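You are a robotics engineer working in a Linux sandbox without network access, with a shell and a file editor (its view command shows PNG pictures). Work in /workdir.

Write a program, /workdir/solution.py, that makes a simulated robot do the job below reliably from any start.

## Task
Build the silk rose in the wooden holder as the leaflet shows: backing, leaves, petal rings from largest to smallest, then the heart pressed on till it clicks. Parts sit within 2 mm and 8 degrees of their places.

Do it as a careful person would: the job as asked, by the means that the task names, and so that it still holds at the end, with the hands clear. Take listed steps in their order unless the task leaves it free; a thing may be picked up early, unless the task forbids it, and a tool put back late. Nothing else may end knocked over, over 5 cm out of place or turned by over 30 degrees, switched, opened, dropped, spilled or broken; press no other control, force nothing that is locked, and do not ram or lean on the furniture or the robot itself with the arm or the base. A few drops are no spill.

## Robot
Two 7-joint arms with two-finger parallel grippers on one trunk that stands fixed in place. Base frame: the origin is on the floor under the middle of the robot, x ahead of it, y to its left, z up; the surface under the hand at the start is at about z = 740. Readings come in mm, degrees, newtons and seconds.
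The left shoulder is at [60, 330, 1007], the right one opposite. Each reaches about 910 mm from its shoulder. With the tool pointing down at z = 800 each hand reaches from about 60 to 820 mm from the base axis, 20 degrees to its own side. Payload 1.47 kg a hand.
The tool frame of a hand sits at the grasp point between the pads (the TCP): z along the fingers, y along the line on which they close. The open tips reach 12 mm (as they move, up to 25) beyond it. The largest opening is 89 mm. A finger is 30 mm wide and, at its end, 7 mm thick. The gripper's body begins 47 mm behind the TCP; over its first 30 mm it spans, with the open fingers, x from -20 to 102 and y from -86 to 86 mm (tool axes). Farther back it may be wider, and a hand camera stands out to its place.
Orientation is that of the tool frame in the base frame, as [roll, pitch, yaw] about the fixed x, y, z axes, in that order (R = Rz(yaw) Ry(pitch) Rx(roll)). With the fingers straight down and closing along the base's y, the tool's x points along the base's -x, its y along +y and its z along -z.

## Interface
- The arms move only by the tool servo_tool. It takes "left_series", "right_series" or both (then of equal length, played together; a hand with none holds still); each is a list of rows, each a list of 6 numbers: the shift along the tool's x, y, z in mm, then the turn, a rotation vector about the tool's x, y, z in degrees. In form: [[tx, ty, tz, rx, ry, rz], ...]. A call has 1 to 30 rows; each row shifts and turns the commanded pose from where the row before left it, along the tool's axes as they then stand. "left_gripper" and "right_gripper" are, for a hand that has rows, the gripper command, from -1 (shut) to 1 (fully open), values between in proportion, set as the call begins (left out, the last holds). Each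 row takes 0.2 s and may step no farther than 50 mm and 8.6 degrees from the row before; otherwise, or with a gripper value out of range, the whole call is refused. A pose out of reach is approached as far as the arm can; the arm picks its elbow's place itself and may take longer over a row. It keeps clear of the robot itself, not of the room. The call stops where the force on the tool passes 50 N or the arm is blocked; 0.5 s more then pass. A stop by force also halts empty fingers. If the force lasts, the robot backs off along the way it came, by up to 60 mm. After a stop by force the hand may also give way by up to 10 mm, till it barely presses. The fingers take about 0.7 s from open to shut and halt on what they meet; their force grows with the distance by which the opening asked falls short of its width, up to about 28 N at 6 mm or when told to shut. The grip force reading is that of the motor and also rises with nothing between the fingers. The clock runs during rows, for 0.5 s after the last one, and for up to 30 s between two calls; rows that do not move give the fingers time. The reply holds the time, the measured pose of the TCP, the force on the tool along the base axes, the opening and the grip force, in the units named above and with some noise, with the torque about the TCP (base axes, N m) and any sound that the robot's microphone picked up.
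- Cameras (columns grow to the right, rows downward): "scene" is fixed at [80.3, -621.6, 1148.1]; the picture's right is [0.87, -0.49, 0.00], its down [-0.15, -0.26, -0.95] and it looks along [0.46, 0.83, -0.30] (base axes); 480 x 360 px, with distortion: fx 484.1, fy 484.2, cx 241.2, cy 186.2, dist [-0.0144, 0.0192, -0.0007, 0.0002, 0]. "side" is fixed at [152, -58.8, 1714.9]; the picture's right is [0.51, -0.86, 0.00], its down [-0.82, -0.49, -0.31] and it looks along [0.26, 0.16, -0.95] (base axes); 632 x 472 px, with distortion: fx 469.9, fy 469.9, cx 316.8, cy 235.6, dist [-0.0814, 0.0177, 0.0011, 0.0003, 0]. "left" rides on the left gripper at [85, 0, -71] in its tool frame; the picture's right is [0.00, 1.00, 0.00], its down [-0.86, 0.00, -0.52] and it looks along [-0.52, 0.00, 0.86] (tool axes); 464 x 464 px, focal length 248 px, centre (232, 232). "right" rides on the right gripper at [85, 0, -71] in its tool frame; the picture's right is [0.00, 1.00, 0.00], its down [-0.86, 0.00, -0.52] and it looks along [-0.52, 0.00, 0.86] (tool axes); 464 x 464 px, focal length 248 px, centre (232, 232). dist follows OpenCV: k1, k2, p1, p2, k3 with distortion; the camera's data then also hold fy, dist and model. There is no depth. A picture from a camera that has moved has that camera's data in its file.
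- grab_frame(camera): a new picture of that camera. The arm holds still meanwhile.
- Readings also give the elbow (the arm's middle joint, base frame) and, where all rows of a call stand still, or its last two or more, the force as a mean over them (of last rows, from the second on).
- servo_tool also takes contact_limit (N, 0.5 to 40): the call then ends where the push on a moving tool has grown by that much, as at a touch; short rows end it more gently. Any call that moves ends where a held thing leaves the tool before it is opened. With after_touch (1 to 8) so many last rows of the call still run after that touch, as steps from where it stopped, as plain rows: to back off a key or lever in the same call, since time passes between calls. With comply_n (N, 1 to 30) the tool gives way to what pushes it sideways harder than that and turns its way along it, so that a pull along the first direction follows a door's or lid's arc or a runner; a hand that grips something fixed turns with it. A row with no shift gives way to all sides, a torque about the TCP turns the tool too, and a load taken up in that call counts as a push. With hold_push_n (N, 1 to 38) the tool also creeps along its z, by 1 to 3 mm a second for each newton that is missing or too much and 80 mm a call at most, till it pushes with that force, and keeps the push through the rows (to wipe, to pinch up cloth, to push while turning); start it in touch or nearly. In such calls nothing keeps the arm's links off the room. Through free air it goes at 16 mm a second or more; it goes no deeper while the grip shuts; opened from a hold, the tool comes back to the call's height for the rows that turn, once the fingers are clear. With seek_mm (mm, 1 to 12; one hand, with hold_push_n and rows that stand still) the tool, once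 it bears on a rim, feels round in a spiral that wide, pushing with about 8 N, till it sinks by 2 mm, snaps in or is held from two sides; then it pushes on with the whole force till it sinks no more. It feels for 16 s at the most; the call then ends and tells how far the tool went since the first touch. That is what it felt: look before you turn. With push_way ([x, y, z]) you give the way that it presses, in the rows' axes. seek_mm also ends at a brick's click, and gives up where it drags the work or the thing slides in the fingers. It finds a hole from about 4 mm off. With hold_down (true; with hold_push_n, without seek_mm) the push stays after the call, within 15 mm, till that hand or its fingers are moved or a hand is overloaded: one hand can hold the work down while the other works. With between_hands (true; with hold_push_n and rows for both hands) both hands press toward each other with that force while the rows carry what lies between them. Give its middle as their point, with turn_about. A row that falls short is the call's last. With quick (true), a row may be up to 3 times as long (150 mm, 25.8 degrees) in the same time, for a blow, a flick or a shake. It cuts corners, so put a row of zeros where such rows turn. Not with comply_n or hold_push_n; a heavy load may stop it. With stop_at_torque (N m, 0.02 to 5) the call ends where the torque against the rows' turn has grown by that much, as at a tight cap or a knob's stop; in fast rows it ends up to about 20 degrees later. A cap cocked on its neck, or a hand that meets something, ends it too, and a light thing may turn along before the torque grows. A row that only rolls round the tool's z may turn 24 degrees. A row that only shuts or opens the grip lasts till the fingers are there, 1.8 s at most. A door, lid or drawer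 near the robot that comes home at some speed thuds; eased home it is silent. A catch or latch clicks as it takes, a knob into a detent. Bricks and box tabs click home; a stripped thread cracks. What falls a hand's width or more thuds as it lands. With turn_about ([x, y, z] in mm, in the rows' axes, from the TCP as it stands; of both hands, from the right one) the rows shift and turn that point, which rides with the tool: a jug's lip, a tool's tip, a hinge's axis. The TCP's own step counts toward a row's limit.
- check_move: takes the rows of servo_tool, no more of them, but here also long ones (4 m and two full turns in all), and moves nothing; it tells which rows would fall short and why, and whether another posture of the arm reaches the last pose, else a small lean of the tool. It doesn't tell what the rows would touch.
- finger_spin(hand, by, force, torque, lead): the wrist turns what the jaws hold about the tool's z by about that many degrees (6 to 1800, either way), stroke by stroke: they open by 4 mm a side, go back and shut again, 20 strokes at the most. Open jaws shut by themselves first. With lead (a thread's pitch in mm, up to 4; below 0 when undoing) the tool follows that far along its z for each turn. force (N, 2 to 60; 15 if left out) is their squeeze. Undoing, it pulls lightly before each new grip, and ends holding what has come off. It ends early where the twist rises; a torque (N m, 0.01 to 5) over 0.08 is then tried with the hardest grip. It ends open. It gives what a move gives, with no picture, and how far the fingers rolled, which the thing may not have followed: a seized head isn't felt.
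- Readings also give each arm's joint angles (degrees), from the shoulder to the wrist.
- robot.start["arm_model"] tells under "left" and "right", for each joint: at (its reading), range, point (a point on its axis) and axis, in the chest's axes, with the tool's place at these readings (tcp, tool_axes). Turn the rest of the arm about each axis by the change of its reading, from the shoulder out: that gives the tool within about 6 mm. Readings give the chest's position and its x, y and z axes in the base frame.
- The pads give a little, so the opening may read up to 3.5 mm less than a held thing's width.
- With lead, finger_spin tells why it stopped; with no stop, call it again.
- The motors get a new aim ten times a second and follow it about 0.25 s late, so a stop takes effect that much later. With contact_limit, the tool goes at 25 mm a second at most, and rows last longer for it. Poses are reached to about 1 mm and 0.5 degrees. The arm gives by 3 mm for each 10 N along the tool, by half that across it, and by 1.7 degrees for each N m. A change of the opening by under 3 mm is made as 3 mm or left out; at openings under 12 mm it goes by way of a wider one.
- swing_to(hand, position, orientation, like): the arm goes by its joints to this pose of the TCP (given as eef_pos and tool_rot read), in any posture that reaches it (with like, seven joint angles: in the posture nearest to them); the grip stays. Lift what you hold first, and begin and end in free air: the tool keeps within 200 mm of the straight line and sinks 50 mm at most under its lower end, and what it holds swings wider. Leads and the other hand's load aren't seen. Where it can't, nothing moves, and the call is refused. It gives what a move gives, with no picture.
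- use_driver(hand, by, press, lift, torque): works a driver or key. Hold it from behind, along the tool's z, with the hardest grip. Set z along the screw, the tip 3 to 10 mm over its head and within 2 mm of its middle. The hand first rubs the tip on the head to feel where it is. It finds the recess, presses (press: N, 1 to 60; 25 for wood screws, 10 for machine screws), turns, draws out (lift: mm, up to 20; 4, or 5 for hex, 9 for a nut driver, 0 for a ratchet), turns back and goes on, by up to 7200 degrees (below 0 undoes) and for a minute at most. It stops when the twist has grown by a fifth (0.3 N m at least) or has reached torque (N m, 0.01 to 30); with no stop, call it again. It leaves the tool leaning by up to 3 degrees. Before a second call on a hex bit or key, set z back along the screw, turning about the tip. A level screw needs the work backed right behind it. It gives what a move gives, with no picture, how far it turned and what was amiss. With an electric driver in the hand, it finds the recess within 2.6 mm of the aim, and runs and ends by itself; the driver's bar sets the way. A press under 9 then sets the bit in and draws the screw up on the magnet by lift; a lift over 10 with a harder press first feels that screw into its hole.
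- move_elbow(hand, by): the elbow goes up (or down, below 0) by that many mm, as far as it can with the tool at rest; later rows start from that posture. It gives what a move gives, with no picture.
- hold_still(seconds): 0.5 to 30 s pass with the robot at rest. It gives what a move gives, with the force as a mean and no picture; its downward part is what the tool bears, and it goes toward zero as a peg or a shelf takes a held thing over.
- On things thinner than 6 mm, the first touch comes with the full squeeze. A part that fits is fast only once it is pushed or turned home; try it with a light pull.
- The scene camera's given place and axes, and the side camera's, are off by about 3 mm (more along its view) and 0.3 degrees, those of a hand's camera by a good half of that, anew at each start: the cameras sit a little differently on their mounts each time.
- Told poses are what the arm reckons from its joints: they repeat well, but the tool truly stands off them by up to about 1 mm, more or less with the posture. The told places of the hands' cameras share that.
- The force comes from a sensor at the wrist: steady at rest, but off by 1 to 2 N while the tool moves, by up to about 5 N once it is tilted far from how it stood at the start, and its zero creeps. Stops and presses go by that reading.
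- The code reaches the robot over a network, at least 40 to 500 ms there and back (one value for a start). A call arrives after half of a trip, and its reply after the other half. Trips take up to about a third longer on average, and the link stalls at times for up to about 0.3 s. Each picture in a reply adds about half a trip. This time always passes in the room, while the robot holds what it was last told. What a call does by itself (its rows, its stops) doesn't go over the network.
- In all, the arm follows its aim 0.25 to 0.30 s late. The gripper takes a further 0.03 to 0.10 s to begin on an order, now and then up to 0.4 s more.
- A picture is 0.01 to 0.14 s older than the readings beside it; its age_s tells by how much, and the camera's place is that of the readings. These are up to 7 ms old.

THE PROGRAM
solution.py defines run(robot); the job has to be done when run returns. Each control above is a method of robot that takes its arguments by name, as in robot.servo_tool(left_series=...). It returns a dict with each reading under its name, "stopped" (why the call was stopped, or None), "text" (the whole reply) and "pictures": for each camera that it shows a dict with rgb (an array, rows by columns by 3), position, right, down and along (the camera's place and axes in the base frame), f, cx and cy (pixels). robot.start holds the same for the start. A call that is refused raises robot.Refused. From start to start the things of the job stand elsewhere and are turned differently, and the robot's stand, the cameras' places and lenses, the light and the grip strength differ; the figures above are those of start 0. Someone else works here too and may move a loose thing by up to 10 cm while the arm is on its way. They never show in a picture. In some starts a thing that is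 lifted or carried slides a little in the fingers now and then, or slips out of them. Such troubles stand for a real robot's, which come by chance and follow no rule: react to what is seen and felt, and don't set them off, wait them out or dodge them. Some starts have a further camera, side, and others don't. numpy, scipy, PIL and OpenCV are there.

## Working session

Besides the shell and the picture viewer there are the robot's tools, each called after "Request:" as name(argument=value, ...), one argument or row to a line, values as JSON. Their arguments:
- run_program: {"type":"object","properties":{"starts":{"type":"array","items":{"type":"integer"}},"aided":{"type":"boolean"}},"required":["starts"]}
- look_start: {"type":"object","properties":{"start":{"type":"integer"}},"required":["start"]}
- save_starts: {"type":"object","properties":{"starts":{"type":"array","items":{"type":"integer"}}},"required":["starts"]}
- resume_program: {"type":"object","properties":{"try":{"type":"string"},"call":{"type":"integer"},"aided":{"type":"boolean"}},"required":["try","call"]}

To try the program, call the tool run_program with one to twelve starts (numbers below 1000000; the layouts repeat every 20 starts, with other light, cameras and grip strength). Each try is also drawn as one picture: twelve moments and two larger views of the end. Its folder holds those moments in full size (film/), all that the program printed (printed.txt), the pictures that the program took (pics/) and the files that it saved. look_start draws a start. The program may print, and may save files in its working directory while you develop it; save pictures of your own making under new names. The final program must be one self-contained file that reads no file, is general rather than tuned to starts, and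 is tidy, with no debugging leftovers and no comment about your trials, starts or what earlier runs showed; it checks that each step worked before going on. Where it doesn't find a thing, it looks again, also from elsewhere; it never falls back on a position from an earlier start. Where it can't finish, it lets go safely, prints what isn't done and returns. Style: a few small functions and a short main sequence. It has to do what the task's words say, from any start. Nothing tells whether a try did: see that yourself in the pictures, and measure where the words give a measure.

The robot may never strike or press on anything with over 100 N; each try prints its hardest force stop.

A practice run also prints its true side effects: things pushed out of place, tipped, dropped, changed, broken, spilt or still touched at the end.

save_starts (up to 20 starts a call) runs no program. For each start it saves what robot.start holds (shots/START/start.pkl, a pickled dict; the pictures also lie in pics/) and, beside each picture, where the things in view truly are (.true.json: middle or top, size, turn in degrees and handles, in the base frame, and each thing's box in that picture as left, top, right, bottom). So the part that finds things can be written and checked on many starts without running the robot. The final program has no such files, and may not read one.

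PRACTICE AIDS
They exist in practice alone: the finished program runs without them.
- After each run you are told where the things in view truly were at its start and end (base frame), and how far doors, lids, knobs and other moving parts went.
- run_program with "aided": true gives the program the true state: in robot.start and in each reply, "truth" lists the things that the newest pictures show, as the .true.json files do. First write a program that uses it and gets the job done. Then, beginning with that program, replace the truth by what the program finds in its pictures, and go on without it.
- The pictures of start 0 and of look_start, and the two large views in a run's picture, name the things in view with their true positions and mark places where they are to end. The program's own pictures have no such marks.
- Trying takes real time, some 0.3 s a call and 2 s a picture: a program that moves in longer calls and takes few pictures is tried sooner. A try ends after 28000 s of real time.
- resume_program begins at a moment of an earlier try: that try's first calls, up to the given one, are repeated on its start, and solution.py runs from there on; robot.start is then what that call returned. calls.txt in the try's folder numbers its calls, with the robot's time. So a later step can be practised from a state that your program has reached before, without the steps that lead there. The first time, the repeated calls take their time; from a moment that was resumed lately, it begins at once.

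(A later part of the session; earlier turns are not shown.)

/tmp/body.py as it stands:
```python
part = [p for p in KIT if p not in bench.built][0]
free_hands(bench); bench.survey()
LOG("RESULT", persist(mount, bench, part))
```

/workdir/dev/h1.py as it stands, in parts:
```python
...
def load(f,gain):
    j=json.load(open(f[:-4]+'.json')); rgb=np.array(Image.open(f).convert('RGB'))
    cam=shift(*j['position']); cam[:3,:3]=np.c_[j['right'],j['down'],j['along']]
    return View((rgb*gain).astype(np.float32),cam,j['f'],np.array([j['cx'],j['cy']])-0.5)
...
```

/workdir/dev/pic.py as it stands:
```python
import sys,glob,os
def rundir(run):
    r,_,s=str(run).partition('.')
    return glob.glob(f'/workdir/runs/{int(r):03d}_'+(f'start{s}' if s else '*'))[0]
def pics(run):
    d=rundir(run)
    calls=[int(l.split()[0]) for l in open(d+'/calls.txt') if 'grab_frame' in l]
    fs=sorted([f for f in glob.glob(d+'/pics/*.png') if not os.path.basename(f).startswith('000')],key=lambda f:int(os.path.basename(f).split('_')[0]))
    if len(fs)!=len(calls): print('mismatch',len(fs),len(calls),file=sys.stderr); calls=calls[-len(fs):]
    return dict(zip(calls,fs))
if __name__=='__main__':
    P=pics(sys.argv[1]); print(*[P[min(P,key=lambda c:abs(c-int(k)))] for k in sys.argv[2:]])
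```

```bash
cd /workdir && cat src/c_hand.py src/d_bench.py
```

```text
# ---------------------------------------------------------------- the hands

def fingertips(opening):
    """How far the fingertips reach beyond the TCP; they swing on links of 55 mm."""
    return np.sqrt(55 ** 2 - (opening / 2 - 9) ** 2) - 30


class Hand:
    def __init__(self, robot, side):
        self.robot, self.side, self.sign = robot, side, 1 if side == "left" else -1
        self.shoulder = np.array([60, 330 * self.sign])
        self.gain, self.mount = 1.0, np.zeros(3)  # corrections to the camera's colours and place
        self.load, self.heard_click = None, False
        self.tried = deque(maxlen=3)  # tool poses that should not be the next choice
        self.read(robot.start)
        view = self.view(robot.start)
        below = [[(*self.pose[:2, 3] + (x, y), TABLE) for x in range(-40, 40, 4)] for y in range(-120, 120, 4)]
        self.gain = WOOD / np.median(view.sample(view.project(below)), axis=(0, 1))
        self.first_view = self.view(robot.start)

    def read(self, reply):
        self.pose = shift(*reply[self.side + "_eef_pos"])
        self.pose[:3, :3] = Rotation.from_euler("xyz", reply[self.side + "_tool_rot"], degrees=True).as_matrix()
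        self.opening, self.joints = reply[self.side + "_opening"], reply[self.side + "_joint angles"]
        self.heard_click |= any(sound in str(reply.get("heard")) for sound in ("snap", "click"))
        self.reply = reply  # DEV
        return reply.get("stopped")

    def view(self, reply):
        picture = reply["pictures"][self.side]
        camera = shift(*picture["position"] + self.pose[:3, :3] @ self.mount)
        camera[:3, :3] = np.c_[picture["right"], picture["down"], picture["along"]]
        return View((picture["rgb"] * self.gain).astype(np.float32), camera, picture["f"],
                    np.array([picture["cx"], picture["cy"]]) - 0.5)

    def look(self):
        return self.view(self.robot.grab_frame(camera=self.side))

    def distance(self, position):
        return norm(position[:2] - self.shoulder)

    def heading(self, pose):
        """Where the camera faces, counted without a jump over the range that the wrist can turn."""
        return self.sign * ((self.sign * (bearing(pose[:, 1]) - 90) + 50) % 360 - 50)

    def between(self, start, goal, step):
        swing = self.heading(goal) - self.heading(start)
        rest, way = rotvec(inv(turn(z=swing) @ start) @ goal), (goal - start)[:3, 3]
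        count = int(max(norm(way) / step, (abs(swing) + norm(rest)) / 8)) + 1
        return [placed(turn(z=swing * t) @ start @ turn(*rest * t), start[:3, 3] + way * t)
                for t in np.arange(1, count + 1) / count]

    def servo(self, rows, opening=None, **options):
        """Plays the rows; gives why they were stopped, or None."""
        if opening is not None:
            options[self.side + "_gripper"] = min(2 * float(opening) / WIDE - 1, 1)
        for first in range(0, len(rows), 30):
            series = np.array(rows[first:first + 30], float).tolist()
            stopped = self.read(self.robot.servo_tool(**{self.side + "_series": series}, **options))
            if stopped:
                return stopped
        return None

    def move(self, *goals, step=35, **options):
        """Goes straight from pose to pose; gives why it was stopped, or None."""
        poses = [self.pose]
        for goal in goals:
            poses += self.between(poses[-1], goal, step)
        return self.servo([[*d[:3, 3], *rotvec(d)] for d in inv(poses[:-1]) @ poses[1:]], **options)

    def at(self, goal):
        error = inv(self.pose) @ goal
        return norm(error[:3, 3]) < 6 and norm(rotvec(error)) < 4

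    def go(self, *goals, **options):
        """A move that has to arrive."""
        stopped = self.move(*goals, **options)
        if stopped or not self.at(goals[-1]):
            LOG("short", PS(inv(self.pose) @ goals[-1]), goals[-1][:3, 3], self.heading(goals[-1]), self.joints)  # DEV
            if not stopped:
                self.tried.append(goals[-1])
            raise Retry(f"the {self.side} hand did not arrive: {stopped or 'out of reach'}")

    def settle(self, goal, within=0.4):
        """Goes to the pose and trims what the arm is off by sideways."""
        self.go(goal)
        for _ in range(8):
            error = inv(self.pose) @ goal
            if norm((goal - self.pose)[:2, 3]) < within and norm(rotvec(error)) < 0.7:
                break
            self.servo([0.7 * np.r_[error[:3, 3], rotvec(error)]])

    def back_off(self):
        """Draws the fingers back along their length, if they are down among the things."""
        if self.pose[2, 3] < TRAVEL - 10:
            self.move(self.pose @ shift(z=-40), step=15)

    def swing(self, goal):
        """Goes to the pose by the joints, into an easy posture."""
        angles = Rotation.from_matrix(goal[:3, :3]).as_euler("xyz", degrees=True)
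        self.read(self.robot.swing_to(hand=self.side, position=goal[:3, 3].tolist(), orientation=angles.tolist(),
                                      like=[15, -20, -10, 135, -5, 60, -90]))

    def grip(self, opening):
        self.servo(np.zeros((4, 6)), opening)

    def unwind(self):
        """A wrist that starts at the far end of its range turns its camera outward the long way round."""
        if self.joints[6] > 90:
            self.servo([[0, 0, 0, 0, 0, 18 * self.sign]] * 15)

    def raise_elbow(self):
        """The elbow sags as the wrist turns to and fro, which costs reach."""
        for _ in range(3):
            if abs(self.joints[2]) > 45:
                self.read(self.robot.move_elbow(hand=self.side, by=150))
                LOG("elbow", self.side, self.joints, level=2)  # DEV

    def reaches(self, tool):
        if any(norm((tool - pose)[:2, 3]) < 60 and norm(rotvec(inv(pose) @ tool)) < 20 for pose in self.tried):
            return False
        wrist, heading = apply(tool, (0, 0, -247)), self.sign * self.heading(tool)
        outward = self.sign * bearing(wrist[:2] - self.shoulder)
        nearest, widest = (190, 250) if tilt(tool) > 160 else (300, 205)
        return (30 + max(outward, 0) <= heading <= widest + min(outward + 25, 0)
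                and nearest < self.distance(wrist) < 690 and wrist[0] > 190)

    def holds(self):
        load = self.load
        return load is not None and abs(self.opening - load.width) < min(8, (load.width - load.asked) / 2)


@dataclass
class Grip:
    tool: np.ndarray
    width: float
    room: float = 0.0  # between the gripper and the nearest other thing

    @property
    def opening(self):
        return min(self.width + 12, WIDE)


@dataclass
class Load:
    part: Part
    pose: np.ndarray  # in the tool frame
    width: float
    asked: float      # the opening that the fingers drive to


def room(grip, obstacles):
    """The distance from the open gripper, taken as a few boxes, to the nearest obstacle point."""
    x, y, z = apply(inv(grip.tool), obstacles).T
    points, gap, tip = np.c_[x, abs(y), z], grip.opening / 2, fingertips(grip.width)
    boxes = [((-15, grip.width / 2, tip - 12), (15, gap + 7, tip)),  # fingertips
             ((-16, 0, tip - 38), (16, gap + 14, tip - 12)),         # fingers
             ((-20, 0, -47), (20, max(55, gap + 42), tip - 38)),     # their links
             ((-38, 0, -150), (38, 70, -55)),                        # body
             ((20, -20, -130), (108, 20, -52)),                      # camera
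             ((-55, -55, -310), (55, 55, -150))]                     # wrist
    return min(np.maximum(low - points, points - high).max(1).min() for low, high in np.array(boxes))


def grip_at(part, pose, orientation, tips):
    """The grip with the fingertips at that place, centred on what lies between the pads."""
    tool = placed(orientation, tips)
    x, y, z = apply(inv(tool) @ pose, solid(part)).T
    between = y[(abs(x) < 15) & (z < 0)]
    low, high = (between.min(), between.max()) if len(between) else (-WIDE, WIDE)
    width = min(high - low + 1, WIDE)
    return Grip(tool @ shift(y=(low + high) / 2, z=-fingertips(width)), width)


def each_leaf(pose):
    return [pose @ turn(z=120 * k) for k in range(3)]


def grips_from_above(part, pose):
    def tips(frame, x):  # an upturned ring can only be held by its rim, right at the table
        point = apply(frame, (x, 0, part.grip))
        return point if tilt(pose) < 90 else np.r_[point[:2], TABLE - 1.3]

    if 30 < tilt(pose) < 150:
        middle, step = shift(*apply(pose, part.middle)[:2]), 90 if part is HEART else 180
        tools = [middle @ pointing(bearing(pose[:, 2]) + angle) for angle in range(0, 360, step)]
        return [grip_at(part, pose, tool, apply(tool, (aside, 0, -TABLE - height)))
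                for height in (3, 7) for aside in (0, -8, 8) for tool in tools]
    if part is LEAVES:
        return [grip_at(part, pose, pointing(bearing(leaf[:, 0])), tips(leaf, 32)) for leaf in each_leaf(pose)]
    first, step = {1: (0, 30), 3: (30, 60), 4: (45, 90), 5: (18, 36)}[part.fold]  # a pad across two petals
    return [grip_at(part, pose, pointing(bearing(pose[:, 0]) + angle), tips(pose, 0))
            for angle in range(first, 360, step)]


def grips_to_right(part, pose):
    """Grips on a fallen part that keep the pads off the table before and after a quarter turn."""
    waist = apply(pose, (0, 0, 0 if part is BACKING else min(part.grip, 17.5)))
    if part is LEAVES:
        holds = [(apply(leaf, (30, 0, 5)), bearing(leaf[:, 0])) for leaf in each_leaf(pose)]
    elif tilt(pose) < 150:
        holds = [(waist, bearing(pose[:, 2]))]
    elif part is HEART:
        holds = [(waist, heading) for heading in range(0, 360, 30)]
    else:
        return grips_from_above(part, pose)
    grips = []
    for waist, heading in holds:
        for tool in (pointing(heading, -55), pointing(heading + 180, 35)):
            edge = tool[:3, 0] * np.sign(tool[2, 0])
            grips.append(grip_at(part, pose, tool, waist + edge * max(0, 15 - (waist[2] - TABLE - 2) / edge[2])))
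    return grips


def grips_all_round(part, pose):
    """Grips from any side and at any slant, good enough to move a part by."""
    def at(spot, tool):
        return grip_at(part, pose, tool, np.r_[spot[:2] + 6 * tool[:2, 2], TABLE + 2 + 15 * abs(tool[2, 0])])

    if part is LEAVES:  # too flat for a slant
        return [at(apply(leaf, (x, 0, 0)), pointing(bearing(leaf[:, 0]) + angle))
                for leaf in each_leaf(pose) for x in (26, 42) for angle in (0, 180)]
    return [at(apply(pose, part.middle), pointing(heading, lean))
            for lean in (0, -20, 20, 35, -40, -55) for heading in range(0, 360, 15)]


# ---------------------------------------------------------------- the bench

class Bench:
    """What is known of the table, and the moves across it."""

    def __init__(self, robot):
        self.robot, self.hands = robot, [Hand(robot, "left"), Hand(robot, "right")]
        self.holder = shift(*np.mean([hand.pose[:2, 3] for hand in self.hands], axis=0), TABLE)  # till it is seen
        self.loose, self.built = {}, []
        self.leaflet, self.spots = np.zeros((0, 3)), np.zeros((0, 3))

    @property
    def centre(self):
        return self.holder[:2, 3]

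    @property
    def clicked(self):
        return any(hand.heard_click for hand in self.hands)

    def other(self, hand):
        return self.hands[hand is self.hands[0]]

    def seat(self, part):
        return self.holder @ shift(z=RECESS + part.seat) @ turn(z=part.phase)

    def rose(self, parts):
        return together({part: self.seat(part) for part in parts})

    def obstacles(self, but, built=None):
        others = together({HOLDER: self.holder, **{p: pose for p, pose in self.loose.items() if p is not but}})
        return np.vstack([self.leaflet, self.rose(built or self.built)[::15], others[::15]])

    def find(self, views, parts, hints=()):
        return identify([view.without(self.rose(self.built)) for view in views], parts, hints)

    def route(self, hand, goal, level=TRAVEL):
        """Up to that level, across in front of the leaflet with the fingers down, and to the goal."""
        def aloft(pose):
            return placed(pose, (*pose[:2, 3], max(pose[2, 3], level)))

        def in_front(pose):
            return placed(pointing(hand.heading(pose)), (min(pose[0, 3], front), *aloft(pose)[1:3, 3]))

        front = self.leaflet[:, 0].min(initial=np.inf) - 60
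        return aloft(hand.pose), in_front(hand.pose), in_front(goal), aloft(goal), goal

    def park(self, hand):
        goal = shift(400, self.centre[1] + 430 * hand.sign, TABLE + 200) @ pointing(90 * hand.sign)
        if norm((goal - hand.pose)[:3, 3]) > 20:
            stopped = hand.move(*self.route(hand, goal))
            if not stopped and (not hand.at(goal) or hand.joints[5] < 0):  # the arm is stuck or its wrist has flipped
                LOG("swing", hand.side, hand.joints)  # DEV
                hand.swing(goal)
            if not hand.at(goal):
                raise Retry(f"the {hand.side} hand did not get out of the way")
            hand.raise_elbow()

    def travel(self, hand, goal, level=TRAVEL, **options):
        self.park(self.other(hand))
        hand.go(*self.route(hand, goal, level), **options)
        hand.raise_elbow()

    def carry(self, hand, goal):
        """Takes the load to the goal no higher than it has to, so that it can't fall far."""
        def clear(level):
            route = self.route(hand, goal, level)
            poses = [pose for leg in zip(route[:3], route[1:]) for pose in hand.between(*leg, 10)]
            swept = np.vstack([apply(pose @ hand.load.pose, solid(hand.load.part)[::40]) for pose in poses])
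            return (swept[:, 2].min() > TABLE + 12
                    and cKDTree(obstacles).query(swept, distance_upper_bound=20)[0].min() > 15
                    and all(room(Grip(pose, hand.opening), obstacles) > 15 for pose in poses))

        obstacles = self.obstacles(hand.load.part)
        LOG("  level", next(filter(clear, np.arange(TABLE + 40, TRAVEL, 15)), TRAVEL) - TABLE, level=2)  # DEV
        self.travel(hand, goal, next(filter(clear, np.arange(TABLE + 40, TRAVEL, 15)), TRAVEL), step=25)

    def overviews(self):
        """Gives a growing list of views of the whole table."""
        views = []
        for ahead, height in ((-20, 340), (110, 400), (-120, 400)):
            for hand in self.hands:
                for aside in (80, 350):
                    eye = shift(self.centre[0] + ahead, self.centre[1] + aside * hand.sign, TABLE + height)
                    self.travel(hand, eye @ pointing(90 * hand.sign, -20) @ shift(*-CAMERA), opening=WIDE)
                    views.append(hand.look())
            yield views

    def survey(self):
        """Finds the loose parts, the leaflet and the table's edge; looks from more places if a part is missing."""
        wanted = [part for part in KIT if part not in self.built]
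        for views in self.overviews():
            self.loose = self.find(views, wanted)
            self.leaflet, self.spots = find_leaflet(views, self.holder), table_spots(views, self.holder)
            LOG("survey", [(p.name[:8], at[:2, 3], round(tilt(at)), round(SCORES[p], 2).item()) for p, at in self.loose.items()], level=2)  # DEV
            LOG("survey", "missing", [p.name for p in wanted if p not in self.loose], "low %.2f" % min([SCORES[p] for p in self.loose], default=0), "leaflet", self.leaflet[[0, 39]].ravel() if len(self.leaflet) else None, len(self.spots))  # DEV
            if len(self.loose) == len(wanted):
                return

    def free_spots(self, part, near):
        """Places on the table with room round them, the handiest first."""
        gaps = cKDTree(self.obstacles(part, KIT)[:, :2]).query(self.spots[:, :2])[0] - part.radius
        return self.spots[np.argsort(norm(self.spots[:, :2] - near[:2], axis=1) + 30 * np.maximum(45 - gaps, 0))]

    def hand_for(self, part):
        """The nearer hand, minding that it should reach the holder too."""
        if part not in self.loose:
            raise Retry(f"the {part.name} was not found")
        return min(self.hands, key=lambda hand: hand.distance(self.loose[part][:3, 3])
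                   + 400 * (hand.distance(self.holder[:3, 3]) > REACH))

    def ranked(self, hand, part, grips, least=-np.inf, built=None):
        """The grips that the hand reaches and that have that much room, the roomiest and handiest first."""
        obstacles = self.obstacles(part, built)
        grips = [Grip(g.tool, g.width, room(g, obstacles)) for g in grips if hand.reaches(g.tool)]
        return sorted((g for g in grips if g.room > least),
                      key=lambda g: abs(abs(hand.heading(g.tool)) - 110) / 50 + g.width / 4 - min(g.room, 12))
```

```bash
cd /workdir && cat src/e_steps.py; cat build.sh; cat src/z_dev.py; cat dev/ed.py; cat dev/last.sh
```

```text
# ---------------------------------------------------------------- the steps

def find_holder(bench):
    for hand in bench.hands:
        hand.unwind()
    for views in chain([[hand.first_view for hand in bench.hands]], bench.overviews()):
        for view in views:
            for pose in identify([view], [HOLDER]).values():
                bench.holder = shift(*pose[:2, 3], TABLE)
                LOG("holder", PS(bench.holder), SCORES[HOLDER], [h.joints for h in bench.hands])  # DEV
                return
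    raise Retry("the holder was not found")


def calibrate(bench, hand):
    """Finds where the camera sits on the hand, from views of the holder with the wrist turned."""
    holder, shots = bench.holder, []
    for heading, ahead in ((90, 60), (45, 0), (135, 0), (225, 0)):
        goal = holder @ shift(z=85) @ pointing(heading * hand.sign) @ shift(x=-ahead)
        hand.go(goal) if shots else bench.travel(hand, goal)
        shots.append((hand.look(), hand.pose[:3, :3]))
    for reach in (10, 8, 6, 4, 3, 2, 2):
        rows = []
        for view, axes in shots:
            points, normals, gaps, _ = edges(view, HOLDER, holder, reach)
            slope = pull(view, points, normals)
            rows.append(np.c_[slope[:, :2], -slope @ axes, gaps] / np.hypot(1, 2 * gaps / reach)[:, None])
        step = np.linalg.lstsq(np.vstack(rows)[:, :5], np.vstack(rows)[:, 5], rcond=None)[0]
        holder, hand.mount = shift(*step[:2]) @ holder, hand.mount + step[2:]
        for view, axes in shots:
            view.camera[:3, 3] += axes @ step[2:]
    views = [view for view, _ in shots]
    if match(views, HOLDER, holder) < 0.4:
        hand.mount = np.zeros(3)
        raise Retry("the holder was not seen well enough")
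    bench.holder = square_to_tabs(views, holder)
    LOG("cal", hand.side, hand.mount, PS(bench.holder), "%.2f" % match(views, HOLDER, holder))  # DEV


def inspect(bench, hand, part):
    """Looks at a loose part closely from two sides."""
    middle = apply(bench.loose[part], part.middle)
    grips = bench.ranked(hand, part, grips_from_above(BACKING, shift(*middle)))
    if not grips:
        raise Retry(f"the {part.name} is out of reach")
    across = [g for g in grips if abs(hand.heading(g.tool) - hand.heading(grips[0].tool)) > 80]
    views = []
    for grip in across[:1] + grips[:1]:
        bench.travel(hand, placed(grip.tool, (*grip.tool[:2, 3], TRAVEL)), opening=WIDE)
        views.append(hand.look())
    near = [p for p, at in bench.loose.items() if norm((at - bench.loose[part])[:2, 3]) < 120]
    found = bench.find(views, near, [(part.colour, middle, 2 * part.radius)])
    if part not in found:
        raise Retry(f"the {part.name} is no longer where it was")
    LOG(part.name, PS(found[part]), "%.2f" % SCORES[part], "moved %.0f" % norm((found[part] - bench.loose[part])[:2, 3]), TR(part))  # DEV
    bench.loose.update(found)


def confirm(hand, part, pose):
    if vacated(hand.look(), part, pose):
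        raise Retry(f"the {part.name} has moved")


def straddle(bench, hand, part, grip, opening):
    """Brings the open fingers round the part: from above as far as there is room, then along their length."""
    def open_above(tool):
        return all(room(Grip(shift(z=z) @ tool, grip.width), obstacles) > min(grip.room, 5) for z in range(0, 90, 10))

    obstacles, approaches = bench.obstacles(part), [grip.tool @ shift(z=-back) for back in (25, 40, 55, 70)]
    bench.travel(hand, next(filter(open_above, approaches), approaches[-1]), opening=opening)
    hand.settle(approaches[0], within=0.8)
    confirm(hand, part, bench.loose[part])
    if hand.move(grip.tool, step=5, contact_limit=4) and (inv(hand.pose) @ grip.tool)[2, 3] > 3:
        raise Retry(f"the fingers met something on the way to the {part.name}")
    confirm(hand, part, bench.loose[part])


def take(bench, hand, part, grip):
    """Takes the part with that grip and lifts it off the table."""
    wide, narrow = grip.opening, 0
    if part in RINGS and tilt(bench.loose[part]) > 150:
        if part in RINGS[:2]:
            raise Retry(f"the {part.name} lies upside down, and its rim is too flat for a safe grip")
        wide, narrow = grip.width + 6, grip.width - 4  # a longer stroke would wedge the fingers on its slopes
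        hand.tried.append(grip.tool)
    straddle(bench, hand, part, grip, wide)
    hand.load = Load(part, inv(hand.pose) @ bench.loose[part], grip.width, narrow)
    hand.grip(narrow)
    LOG("  grip", hand.side, "head %.0f room %.0f width %.1f" % (hand.heading(grip.tool), grip.room, grip.width), hand.opening)  # DEV
    if not hand.holds():
        release(hand)
        raise Retry(f"the fingers missed the {part.name}")
    hand.load.width = hand.opening
    del bench.loose[part]
    lift_clear(bench, hand)


def lift_clear(bench, hand):
    """Lifts the load off the table; one that lies under the rose is first drawn out from there."""
    def clear(tool):
        load = apply(tool @ hand.load.pose, hand.load.part.points[::40])
        return (overhead.query(load[:, :2])[0].min() > 5
                and all(room(Grip(shift(z=z) @ tool, hand.opening), fixed) > 0 for z in (0, 20, 40)))

    fixed = np.vstack([bench.holder[:3, 3], bench.rose(bench.built)[::15], bench.leaflet])
    overhead, outward = cKDTree(fixed[:, :2]), bearing(hand.pose[:2, 3] - bench.centre)
    tools = [shift(*polar(r, np.radians(outward + angle), 0)) @ hand.pose
             for r in range(0, 80, 10) for angle in (0, 30, -30, 60, -60, 90, -90)]
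    tool = next(filter(clear, tools), tools[0])
    if tool is not tools[0]:
        LOG("  draw", (tool - hand.pose)[:2, 3])  # DEV
        hand.go(shift(z=4) @ hand.pose, shift(z=4) @ tool, step=10)
    hand.go(shift(z=20) @ tool, step=4)


def release(hand, by=10):
    """Opens the fingers a little and draws them back."""
    hand.load = None
    hand.grip(hand.opening + by)
    hand.back_off()


def watch_load(hand):
    """Sees how the part sits in the fingers; gives the view."""
    view, load = hand.look(), hand.load
    pose = fit([view], load.part, hand.pose @ load.pose, (5, 3, 3, 5, 5, 30), (10, 10, 8, 6, 4, 4, 3, 3, 2, 2))
    LOG("  held", PS(inv(hand.pose @ load.pose) @ pose), "%.2f" % match([view], load.part, pose), hand.opening, PS(pose), TR(load.part))  # DEV
    if not hand.holds() or match([view], load.part, pose) < 0.3:
        raise Retry(f"the {load.part.name} has slipped")
    load.pose = inv(hand.pose) @ pose
    return view


def lay_down(bench, hand, near, orientations, next_grips=None):
    """Sets the load on the table, with the tool turned one of those ways, where it and a next grip have room."""
    part, held = hand.load.part, hand.load.pose
    obstacles, best = bench.obstacles(part), Grip(None, 0)
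    for spot, way in product(bench.free_spots(part, near), orientations):
        grip = Grip(resting(part, spot, way @ held) @ inv(held), hand.opening)
        if best.room < 15 and hand.reaches(grip.tool):
            grip.room = room(grip, obstacles)
            if next_grips:
                later = [room(g, obstacles) - 8 for g in next_grips(part, grip.tool @ held) if hand.reaches(g.tool)]
                grip.room = min(grip.room, max(later, default=0))
            best = max(best, grip, key=lambda grip: grip.room)
    if best.tool is None:
        raise Retry(f"there is no room to put the {part.name} down")
    bench.carry(hand, shift(z=20) @ best.tool)
    hand.move(shift(z=-4) @ best.tool, step=2, contact_limit=3)
    LOG("  laid", PS(hand.pose @ held), "head %.0f room %.0f" % (hand.heading(best.tool), best.room), (hand.pose - best.tool)[2, 3].round(1))  # DEV
    bench.loose[part] = hand.pose @ held
    release(hand)


def move_aside(bench, hand, part):
    """Moves a part to open table, if need be with the other hand or a slanting grip."""
    pose = bench.loose[part]
    for least, kind, hand in product((0, -3, -6), (grips_from_above, grips_all_round), (hand, bench.other(hand))):
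        for grip in bench.ranked(hand, part, kind(part, pose), least):
            LOG("  aside", kind.__name__, "lean %.0f" % (180 - tilt(grip.tool)))  # DEV
            take(bench, hand, part, grip)
            return lay_down(bench, hand, pose[:3, 3], [hand.pose])
    raise Retry(f"there is no room to grip the {part.name}")


def clear_away(bench, part):
    """Moves a part aside if the growing rose would cover it or keep the fingers from it."""
    hand = bench.hand_for(part)
    pose = bench.loose[part]
    gap = cKDTree(bench.rose(KIT)[::15, :2]).query(apply(pose, part.points[::15])[:, :2])[0].min()
    if gap < 12 or gap < 60 and not bench.ranked(hand, part, grips_from_above(part, pose), 8, KIT):
        LOG("clear away", part.name, round(gap))  # DEV
        inspect(bench, hand, part)
        move_aside(bench, hand, part)


def stand_up(bench, hand):
    """Turns the load as near to upright as the table lets the hand lean, and sets it down."""
    leans = range(-int(np.clip(42 + hand.load.part.radius, 58, 82)), 39)
    lean = min(leans, key=lambda lean: tilt(pointing(0, lean) @ hand.load.pose))
    lay_down(bench, hand, hand.pose[:3, 3], [pointing(hand.sign * heading, lean) for heading in (110, 60, 160)])


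def fetch(bench, part):
    """Gives a hand that holds the part upright and reaches the holder."""
    for _ in range(6):
        hand = bench.hand_for(part)
        inspect(bench, hand, part)
        pose = bench.loose[part]
        fallen = tilt(pose) > 30
        righting = bench.ranked(hand, part, grips_to_right(part, pose), 7) if fallen else []
        grips = righting or bench.ranked(hand, part, grips_from_above(part, pose), 2)
        if not grips:
            move_aside(bench, hand, part)
            continue
        take(bench, hand, part, grips[0])
        if righting:
            stand_up(bench, hand)
        elif fallen:  # lay it so that the arm can get at it
            ways = [pointing(hand.sign * heading) for heading in (130, 80, 180, 40, 230)]
            lay_down(bench, hand, pose[:3, 3], ways, grips_to_right)
        elif hand.distance(bench.centre) > REACH:  # pass it to the other hand
            lay_down(bench, hand, apply(bench.holder, (-150, 0, 0)), [hand.pose])
        else:
            return hand
    raise Retry(f"the {part.name} does not stay upright")


def aim(bench, hand):
    """The tool pose that has the load in its place, from one picture of both the load and the holder."""
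    part = hand.load.part
    count = part.fold if part.fold > 1 else 12
    seat = min((bench.seat(part) @ turn(z=360 * k / count) for k in range(count)),
               key=lambda seat: abs(hand.heading(seat @ inv(hand.load.pose)) - 110 * hand.sign))
    over = pointing(hand.heading(seat @ inv(hand.load.pose)))
    bench.carry(hand, shift(*seat[:2, 3], TRAVEL) @ over @ shift(x=-CAMERA[0] - 20 * (part is LEAVES)))
    view = watch_load(hand)
    if part is BACKING:
        seat[:2, 3] = fit([view], HOLDER, bench.holder, (3, 3, 0.01, 0.01, 0.01, 0.01))[:2, 3]
    else:
        seat[:2, 3] = find_post(view, apply(bench.holder, (0, 0, RECESS + POST)))[:2]
    LOG("  aim", (seat - bench.holder)[:2, 3])  # DEV
    tool = seat @ inv(hand.load.pose)
    if tilt(tool) < 170:
        raise Retry(f"the {part.name} sits askew in the fingers")
    return tool


def lower(hand, tool, spread):
    """Lowers the load at the aim, then round about it; tells whether it has gone in."""
    entry = 3 if hand.load.part is BACKING else POST - hand.load.part.seat  # where a miss would stop it
    for x, y, z in [(0, 0, entry + 4), *polar(spread, np.radians([0, 180, 60, 240, 120, 300]), entry + 4)]:
        hand.settle(shift(x, y, z) @ tool)
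        hand.move(shift(z=-z) @ hand.pose, step=2, contact_limit=3)
        LOG("  lowered", (hand.pose - tool)[:3, 3], "entry", entry, hand.reply[hand.side + "_force"])  # DEV
        if not hand.holds():
            raise Retry(f"the {hand.load.part.name} has slipped")
        if (hand.pose - tool)[2, 3] < max(entry / 2, entry - 4):
            return True
    return False


def check_seat(bench, hand, part):
    """Sees from above that the part is on the post; gives its seat and how far it is turned from it."""
    bench.travel(hand, shift(*bench.centre, TRAVEL) @ pointing(hand.heading(hand.pose)) @ shift(x=-CAMERA[0]))
    view, seat = hand.look(), bench.seat(part)
    LOG("    after", TR(part))  # DEV
    seat[:2, 3] = find_post(view, apply(bench.holder, (0, 0, RECESS + POST)))[:2]
    return seat, find_rim(view, part, seat)


def turn_back(bench, hand, part, seat, angle, height):
    """Pinches the petal tips of a ring that has spun on the post, with the TCP at that height, and turns it back."""
    pose = seat @ turn(z=angle)
    ways = [pointing(bearing(pose[:, 1]) + 360 * k / part.fold) for k in range(part.fold)]
    grip = min((grip_at(part, pose, way, apply(pose, (0, 0, part.grip))) for way in ways),
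               key=lambda grip: abs(hand.heading(grip.tool) - 130 * hand.sign))
    pinch = placed(grip.tool, (*grip.tool[:2, 3], height))
    bench.travel(hand, shift(z=10) @ pinch, opening=grip.width + 7)
    hand.settle(shift(z=6) @ pinch)
    hand.move(pinch, step=2, contact_limit=4)
    LOG("  turn back", angle, "%.1f" % grip.width, hand.opening, (hand.pose - pinch)[:3, 3], hand.reply[hand.side + "_force"])  # DEV
    hand.grip(grip.width - 2)
    LOG("  turn back", hand.opening, (hand.pose - pinch)[:3, 3], hand.reply[hand.side + "_force"], hand.reply[hand.side + "_finger_force"])  # DEV
    hand.move(shift(z=2.5) @ hand.pose)
    hand.move(seat @ inv(pose) @ hand.pose)
    release(hand)


def set_on(bench, hand):
    """Brings the load into the recess or over the post and lets go; gives the TCP's height there."""
    for spread in (1.2, 1.8, 2.6):
        tool = aim(bench, hand)
        hand.go(placed(tool, (*tool[:2, 3], TRAVEL)))
        if lower(hand, tool, spread):
            hand.look(); LOG("   ", TR(hand.load.part))  # DEV
            height = hand.pose[2, 3]
            hand.move(shift(z=0.5) @ hand.pose)
            hand.grip(hand.opening + 3.2)  # the pads still guide it as it drops
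            release(hand, 6)
            return height
    raise Retry(f"the {hand.load.part.name} does not go into its place")


def mount(bench, part):
    if part in bench.loose:
        hand = fetch(bench, part)
        height = set_on(bench, hand)
    else:  # it may have slipped into its place
        hand, height = min(bench.hands, key=lambda hand: hand.distance(bench.centre)), None
    if part is HEART:
        press_heart(bench, hand)
    else:
        seat, angle = check_seat(bench, hand, part)
        for _ in range(3):
            if height and part in RINGS[:4] and abs(angle) > 5:  # the smaller rings lie too deep for the pads
                turn_back(bench, hand, part, seat, angle, height)
                seat, angle = check_seat(bench, hand, part)
    bench.built.append(part)


def press_heart(bench, hand):
    """Presses ever harder till the heart clicks, and undoes the arm's sideways give as it goes."""
    top = bench.seat(HEART) @ shift(z=33 + fingertips(0)) @ pointing(110 * hand.sign)
    bench.travel(hand, shift(z=20) @ top, opening=0)
    hand.settle(shift(z=20) @ top)
    hand.move(shift(z=-25) @ hand.pose, step=1, contact_limit=2)
    touch = hand.pose
    if abs(touch[2, 3] - top[2, 3]) > 4:
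        raise Retry("the heart does not stand on the post")
    for force in range(5, 39, 3):
        rows = [[*(inv(hand.pose) @ touch)[:2, 3], 0, 0, 0, 0], *np.zeros((4, 6))]
        hand.servo(rows, hold_push_n=force, hold_down=True)
        if bench.clicked:
            break
    LOG("pressed", force, (touch - top)[:3, 3], (hand.pose - top)[:3, 3])  # DEV
    hand.back_off()
    if not bench.clicked:
        raise Retry("the heart has not clicked")


def free_hands(bench):
    """Puts down what is held and takes both hands up and aside."""
    for hand in bench.hands:
        hand.back_off()
        if hand.load:
            hand.grip(0)
            if hand.opening > 2:
                lay_down(bench, hand, hand.pose[:3, 3], [hand.pose])
        hand.load = None
    for hand in bench.hands:
        bench.park(hand)


def persist(step, bench, *args):
    """Does the step; after any trouble it looks the table over and begins the step anew."""
    for attempt in range(12):
        try:
            if attempt:
                free_hands(bench)
                bench.survey()
            if not attempt: SAVE(bench)  # DEV
            step(bench, *args)
            return True
        except (Retry, bench.robot.Refused) as trouble:
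            print(f"{step.__name__}: {trouble}")
            LOG("RETRY", step.__name__, trouble)  # DEV
    return False


def run(robot):
    robot = Spy(robot)  # DEV
    bench = Bench(robot)
    built = (persist(find_holder, bench)
             and all(persist(calibrate, bench, hand) for hand in bench.hands)
             and persist(Bench.survey, bench)
             and all(persist(clear_away, bench, part) for part in RINGS + [HEART])
             and all(persist(mount, bench, part) for part in KIT))
    if not built:
        print("Not done:", ", ".join(part.name for part in KIT if part not in bench.built))
    if not persist(free_hands, bench):
        print("Not done: taking the hands clear")
    LOG("DONE", built)  # DEV
#!/bin/bash
cd /workdir
if [ "$1" = final ]; then cat src/[a-e]_*.py | grep -v '# DEV$' > solution.py; else cat src/[a-e]_*.py src/z_dev.py $1 > solution.py; fi
python3 -c "import ast;ast.parse(open('solution.py').read())"; wc -l solution.py; date
SCORES = {}  # DEV
LEVEL = 1  # DEV
TRUTH = {}  # DEV
import sys; OUT = sys.stdout  # DEV
def LOG(*a, level=1):  # DEV
    if level <= LEVEL: print("[%d]" % Spy.n, *a, file=OUT, flush=True)  # DEV
np.set_printoptions(suppress=True, precision=1, linewidth=200)  # DEV
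class Spy:  # DEV
    n = 0  # DEV
    def __init__(s, r): s.r, s.start, s.Refused = r, r.start, r.Refused; globals()["OUT"] = open("log.txt", "w")  # DEV
    def __getattr__(s, name):  # DEV
        def call(**kw):  # DEV
            Spy.n += 1  # DEV
            rep = getattr(s.r, name)(**kw)  # DEV
            for t in rep.get("truth") or []: TRUTH[t["name"]] = (t["centre"], t["yaw"], t["tilt"], t["foot_top_z"])  # DEV
            extra = [l for l in rep["text"].split("\n") if not l.startswith(("time", "left", "right", "chest", "taken"))]  # DEV
            extra = [e[:110] for e in extra if "as much as was asked" not in e]  # DEV
            if extra: LOG("   !", extra)  # DEV
            return rep  # DEV
        return call  # DEV
def TR(p): return [v for k, v in TRUTH.items() if k == p.name or k.endswith(" " + p.name)]  # DEV
def PS(T): return "%s yaw %.1f tilt %.1f" % (T[:3, 3], bearing(T[:, 0]), tilt(T))  # DEV
def SAVE(bench):  # DEV
    import pickle  # DEV
    pickle.dump(dict(holder=bench.holder, centre=bench.centre, leaflet=bench.leaflet, spots=bench.spots, loose={p.name: a for p, a in bench.loose.items()}, built=[p.name for p in bench.built], hands=[(h.gain, h.mount) for h in bench.hands]), open("state_%d.pkl" % Spy.n, "wb"))  # DEV
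def sub(f,a,b):
    f='/workdir/src/'+f; s=open(f).read(); assert s.count(a)==1,(f,a,s.count(a)); open(f,'w').write(s.replace(a,b))
def block(f,start,end,new):
    f='/workdir/src/'+f; s=open(f).read(); i=s.index(start); j=s.index(end,i+1) if end else len(s); open(f,'w').write(s[:i]+new+s[j:])
A,B,C,D,E='a_shapes.py','b_vision.py','c_hand.py','d_bench.py','e_steps.py'
#!/bin/bash
d=${1:-$(ls -d /workdir/runs/* | tail -1)}; echo $d
grep -v "stops so far: [0-9]*, the hardest at [0-9]* N'\]" $d/log.txt | cut -c1-200
```

```bash
cd /workdir && dev/last.sh runs/054_start137 | head -50; grep -n "move_elbow" runs/054_start137/calls.txt | head -12; head -30 runs/054_start137/calls.txt | cut -c1-250
```

```text
runs/054_start137
[0] holder [416.7  99.7 740. ] yaw 0.0 tilt 0.0 0.8660170283727099 [[106.6, -45.4, -79.8, 98.7, -44.6, 91.0, -149.9], [82.7, -27.5, -47.6, 115.1, -20.1, 84.6, -139.5]]
[12] cal left [-0.6 -0.3 -0.1] [417.6  99.4 740. ] yaw 0.5 tilt 0.0 0.93
[24] cal right [0.7 0.3 4.2] [416.6  99.6 740. ] yaw -0.5 tilt 0.0 0.93
[44] survey missing [] low 0.67 leaflet [ 542.1 -127.5  740.   536.2  290.5  740. ] 405
[44] clear away medium petal ring 7
[55] medium petal ring [478.8  21.6 739.7] yaw 61.3 tilt 0.2 0.92 moved 0 [([478.0, 22.0, 753.0], 176.0, 0, [740.0, 766.0])]
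[55]   aside grips_from_above lean 0
[64]   grip left head 43 room 15 width 62.1 61.6
[66] short [ 43.9 -45.9  30.1] yaw 0.0 tilt 0.1 [ 473.3 -170.1  794.9] 43.49965093450405 [175.4, -79.8, -90.4, 88.4, -79.9, 90.0, -52.7]
[66] RETRY clear_away the left hand did not arrive: out of reach
[69] short [103.2 -74.3  56.9] yaw -0.0 tilt 0.5 [ 452.9 -229.8  795. ] 43.99999999999997 [175.3, -74.9, -91.3, 87.6, -75.1, 89.4, -53.3]
[69] RETRY clear_away the left hand did not arrive: out of reach
[72] short [161.8 -44.9  76.3] yaw 0.5 tilt 0.1 [ 392.6 -249.3  794.9] 43.99930186688147 [175.4, -71.3, -92.1, 86.8, -71.5, 88.9, -53.9]
[72] RETRY clear_away the left hand did not arrive: out of reach
[74] short [217.9 -17.   77.5] yaw 0.0 tilt 0.5 [ 332.4 -268.8  794.9] 44.499301866881495 [175.3, -72.8, -90.8, 86.5, -72.5, 90.1, -53.8]
[74] RETRY clear_away the left hand did not arrive: out of reach
[76] short [ 48.4 -46.2  76.6] yaw -0.0 tilt 0.0 [ 473.5 -170.   795. ] 44.5 [175.1, -72.7, -90.8, 86.7, -72.5, 90.0, -53.8]
[76] RETRY clear_away the left hand did not arrive: out of reach
[78] short [105.6 -74.3  76.1] yaw -0.0 tilt 0.5 [ 452.9 -229.8  795. ] 44.5 [175.2, -72.5, -90.9, 87.0, -72.8, 90.0, -53.5]
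[78] RETRY clear_away the left hand did not arrive: out of reach
[80] short [162.4 -45.8  75.9] yaw 0.0 tilt 0.0 [ 392.6 -249.3  794.9] 44.499301866881495 [175.2, -72.5, -90.9, 87.0, -72.8, 90.0, -53.5]
[80] RETRY clear_away the left hand did not arrive: out of reach
[82] short [218.7 -18.4  76.4] yaw -0.0 tilt 0.8 [ 332.4 -268.8  794.9] 44.499301866881495 [175.6, -72.6, -91.0, 86.1, -72.2, 90.6, -53.9]
[82] RETRY clear_away the left hand did not arrive: out of reach
[84] short [ 47.5 -45.2  74.6] yaw 0.0 tilt 0.5 [ 473.5 -170.1  795. ] 44.49930185731142 [175.3, -74.6, -89.3, 86.5, -74.4, 91.4, -53.4]
[84] RETRY clear_away the left hand did not arrive: out of reach
[86] short [104.8 -73.4  74.1] yaw -0.0 tilt 0.5 [ 452.9 -229.8  795. ] 44.5 [175.4, -74.4, -89.4, 86.7, -74.7, 91.4, -53.2]
[86] RETRY clear_away the left hand did not arrive: out of reach
[88] short [161.8 -45.1  73.7] yaw 0.0 tilt 0.0 [ 392.6 -249.3  794.9] 44.499301866881495 [175.3, -73.1, -90.7, 86.8, -73.4, 90.2, -53.4]
[88] RETRY clear_away the left hand did not arrive: out of reach
[90] short [217.7 -17.   75.1] yaw 0.0 tilt 0.5 [ 332.4 -268.8  794.9] 44.499301866881495 [175.3, -73.3, -90.5, 86.6, -73.1, 90.2, -53.7]
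[90] RETRY clear_away the left hand did not arrive: out of reach
[92] short [ 48.3 -45.9  74.4] yaw -0.0 tilt 0.1 [ 473.5 -170.   795. ] 44.5 [175.1, -73.3, -90.5, 86.9, -73.1, 90.2, -53.6]
[92] RETRY free_hands the left hand did not arrive: out of reach
[94] short [105.7 -74.   73.7] yaw -0.0 tilt 0.5 [ 452.9 -229.8  795. ] 44.5 [175.1, -73.1, -90.6, 87.1, -73.4, 90.2, -53.4]
[94] RETRY free_hands the left hand did not arrive: out of reach
[96] short [162.5 -45.6  73.6] yaw 0.0 tilt 0.0 [ 392.6 -249.3  794.9] 44.499301866881495 [175.1, -73.1, -90.6, 87.1, -73.4, 90.2, -53.4]
[96] RETRY free_hands the left hand did not arrive: out of reach
[98] short [218.7 -18.3  74.1] yaw -0.0 tilt 0.7 [ 332.4 -268.8  794.9] 44.499301866881495 [175.5, -73.2, -90.7, 86.3, -72.8, 90.7, -53.8]
[98] RETRY free_hands the left hand did not arrive: out of reach
[100] short [ 47.3 -45.2  72.1] yaw 0.0 tilt 0.5 [ 473.5 -170.1  795. ] 44.49930185731142 [175.3, -73.4, -90.8, 86.7, -73.2, 90.0, -53.6]
[100] RETRY free_hands the left hand did not arrive: out of reach
[102] short [104.4 -73.3  71.8] yaw -0.0 tilt 0.5 [ 452.9 -229.8  795. ] 44.5 [175.4, -73.2, -90.9, 87.0, -73.5, 90.0, -53.3]
[102] RETRY free_hands the left hand did not arrive: out of reach
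[104] short [161.2 -44.9  71.6] yaw 0.0 tilt 0.0 [ 392.6 -249.3  794.9] 44.499301866881495 [175.4, -73.2, -90.9, 86.9, -73.5, 90.0, -53.3]
[104] RETRY free_hands the left hand did not arrive: out of reach
[106] short [217.5 -17.7  73. ] yaw 0.0 tilt 0.5 [ 332.4 -268.8  794.9] 44.499301866881495 [175.1, -73.4, -90.7, 87.0, -73.2, 90.0, -53.5]
[106] RETRY free_hands the left hand did not arrive: out of reach
[108] short [ 47.7 -45.9  72.2] yaw -0.0 tilt 0.1 [ 473.5 -170.   795. ] 44.5 [175.1, -73.4, -90.7, 87.0, -73.2, 89.9, -53.5]
3:3 9.8 s move_elbow
4:4 10.9 s move_elbow
5:5 12.1 s move_elbow
14:14 29.2 s move_elbow
15:15 30.4 s move_elbow
16:16 31.5 s move_elbow
26:26 53.4 s move_elbow
28:28 58.5 s move_elbow
29:29 59.8 s move_elbow
30:30 61.0 s move_elbow
33:33 66.6 s move_elbow
34:34 67.7 s move_elbow
1 4.0 s servo_tool
2 8.5 s servo_tool
3 9.8 s move_elbow
4 10.9 s move_elbow
5 12.1 s move_elbow
6 12.3 s grab_frame
7 14.5 s servo_tool
8 14.8 s grab_frame
9 18.2 s servo_tool
10 18.5 s grab_frame
11 22.0 s servo_tool
12 22.3 s grab_frame
13 28.1 s servo_tool
14 29.2 s move_elbow
15 30.4 s move_elbow
16 31.5 s move_elbow
17 35.6 s servo_tool
18 35.9 s grab_frame
19 38.0 s servo_tool
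20 38.3 s grab_frame
21 41.7 s servo_tool
22 42.0 s grab_frame
23 45.4 s servo_tool
24 45.7 s grab_frame
25 51.5 s servo_tool
26 53.4 s move_elbow
27 57.3 s servo_tool
28 58.5 s move_elbow
29 59.8 s move_elbow
30 61.0 s move_elbow
```

```bash
cd /workdir && cat dev/resume.py; ls shots | tr '\n' ' '; ls runs | tail -5; python3 - <<'E'
import pickle,glob,numpy as np
np.set_printoptions(suppress=True,precision=0,linewidth=200)
for f in sorted(glob.glob('shots/*/start.pkl'),key=lambda f:int(f.split('/')[1])):
    s=pickle.load(open(f,'rb'))
    print(f.split('/')[1], np.array(s['left_joint angles']), np.array(s['left_eef_pos']), np.array(s['right_joint angles']), np.array(s['right_eef_pos']))
E
```

```text
# usage: resume.py RUN.START STATECALL body.py  -> builds solution.py whose run restores the bench and runs the body
import sys,pickle,base64,subprocess,textwrap
from pic import rundir
d=pickle.load(open(rundir(sys.argv[1])+f'/state_{sys.argv[2]}.pkl','rb'))
open('/tmp/extra.py','w').write(f'''
def run(robot):
    import pickle, base64
    robot = Spy(robot); Spy.n = {sys.argv[4] if len(sys.argv)>4 else sys.argv[2]}
    d = pickle.loads(base64.b64decode({base64.b64encode(pickle.dumps(d))!r}))
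    names = {{p.name: p for p in KIT}}
    bench = Bench.__new__(Bench); bench.hands = []; bench.robot = robot
    for side, (gain, mnt) in zip(("left", "right"), d.pop("hands")):
        h = Hand.__new__(Hand); h.robot, h.side, h.sign, h.gain, h.mount, h.load = robot, side, 1 if side == "left" else -1, gain, mnt, None
        h.shoulder, h.heard_click, h.tried = np.array([60, 330 * h.sign]), False, deque(maxlen=3); h.read(robot.start); bench.hands.append(h)
    d.pop('centre'); bench.__dict__.update(d)
    bench.loose = {{names[k]: v for k, v in d["loose"].items()}}; bench.built = [names[k] for k in d["built"]]
'''+textwrap.indent(open(sys.argv[3]).read(),'    '))
subprocess.run(['/workdir/build.sh','/tmp/extra.py'])
0 1 10 11 12 13 14 15 16 17 18 19 2 3 4 5 6 7 8 9 053_start140
053_start141
053_start142
054_start137
054_start140
0 [  75.  -32.  -55.  124.  -26.   76. -150.] [ 452.  279. 1013.] [  85.  -23.  -50.  114.  -18.   82. -140.] [ 434. -161. 1068.]
1 [  24.   -0.    8.  114.    0.   66. -147.] [457.  75. 986.] [  62.  -42.  -34.  124.  -22.   92. -146.] [ 371. -277. 1090.]
2 [  49.  -10.  -20.  114.   -4.   76. -150.] [ 443.  135. 1046.] [  90.  -36.  -63.  118.  -32.   81. -143.] [ 470. -259. 1026.]
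3 [  79.  -18.  -62.  119.  -17.   71. -156.] [ 489.  256. 1002.] [  83.  -27.  -49.  118.  -20.   82. -139.] [ 427. -180. 1059.]
4 [  28.    7.   12.   91.   -2.   82. -141.] [ 463.   14. 1076.] [-70. -20.  45. 118.  14.  76. 150.] [ 452. -454. 1040.]
5 [  63.  -39.  -35.  122.  -21.   91. -146.] [ 378.  267. 1095.] [  54.  -10.  -25.  118.   -5.   71. -149.] [ 443. -135. 1020.]
6 [  39.  -16.  -14.  115.   -4.   80. -154.] [ 429.  173. 1072.] [  83.  -28.  -49.  119.  -21.   81. -139.] [ 425. -184. 1055.]
7 [  38.  -18.  -15.  118.   -5.   79. -154.] [ 422.  191. 1067.] [  79.  -36.  -44.  117.  -24.   91. -139.] [ 404. -223. 1095.]
8 [  69.  -27.  -38.  115.  -16.   87. -145.] [ 413.  207. 1095.] [  26.   -4.    5.  111.    0.   72. -149.] [ 454.  -92. 1026.]
9 [  44.  -17.   -7.  119.   -2.   78. -142.] [ 378.  104. 1063.] [  80.  -33.  -48.  124.  -24.   81. -138.] [ 414. -205. 1040.]
10 [  50.  -15.  -11.  112.   -3.   84. -141.] [ 381.   91. 1095.] [  77.  -37.  -45.  125.  -26.   84. -139.] [ 403. -228. 1052.]
11 [  38.  -20.  -15.  118.   -5.   81. -155.] [ 418.  199. 1076.] [ 113.  -36.  -89.  105.  -37.   79. -147.] [ 557. -276.  993.]
12 [  44.    3.    4.   98.   -0.   79. -131.] [ 390.  -40. 1060.] [-74. -26.  42. 124.  18.  77. 141.] [ 413. -480. 1037.]
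13 [  44.    4.    4.   91.   -0.   85. -131.] [ 390.  -42. 1095.] [-58. -39.  34. 127.  21.  87. 148.] [ 378. -382. 1070.]
14 [  82.  -20.  -57.  124.  -18.   68. -146.] [456. 192. 984.] [ 104.  -33.  -86.  106.  -34.   79. -154.] [ 550. -326. 1006.]
15 [  27.    2.    8.  107.   -0.   71. -145.] [ 461.   52. 1013.] [-68. -24.  43. 119.  17.  80. 150.] [ 440. -432. 1055.]
16 [  82.  -44.  -47.  126.  -30.   88. -135.] [ 396.  239. 1050.] [  27.   -3.    5.  107.    0.   76. -148.] [ 455.  -83. 1045.]
17 [  38.  -20.  -15.  117.   -5.   83. -156.] [ 416.  204. 1087.] [  82.  -24.  -50.  120.  -19.   77. -140.] [ 430. -170. 1034.]
18 [  40.  -11.  -13.  119.   -2.   72. -152.] [ 440.  143. 1025.] [  81.  -32.  -47.  120.  -23.   83. -139.] [ 417. -200. 1060.]
19 [  29.   10.   13.   86.   -2.   84. -138.] [ 463.  -10. 1082.] [-57. -31.  39. 125.  19.  80. 155.] [ 421. -377. 1047.]
```

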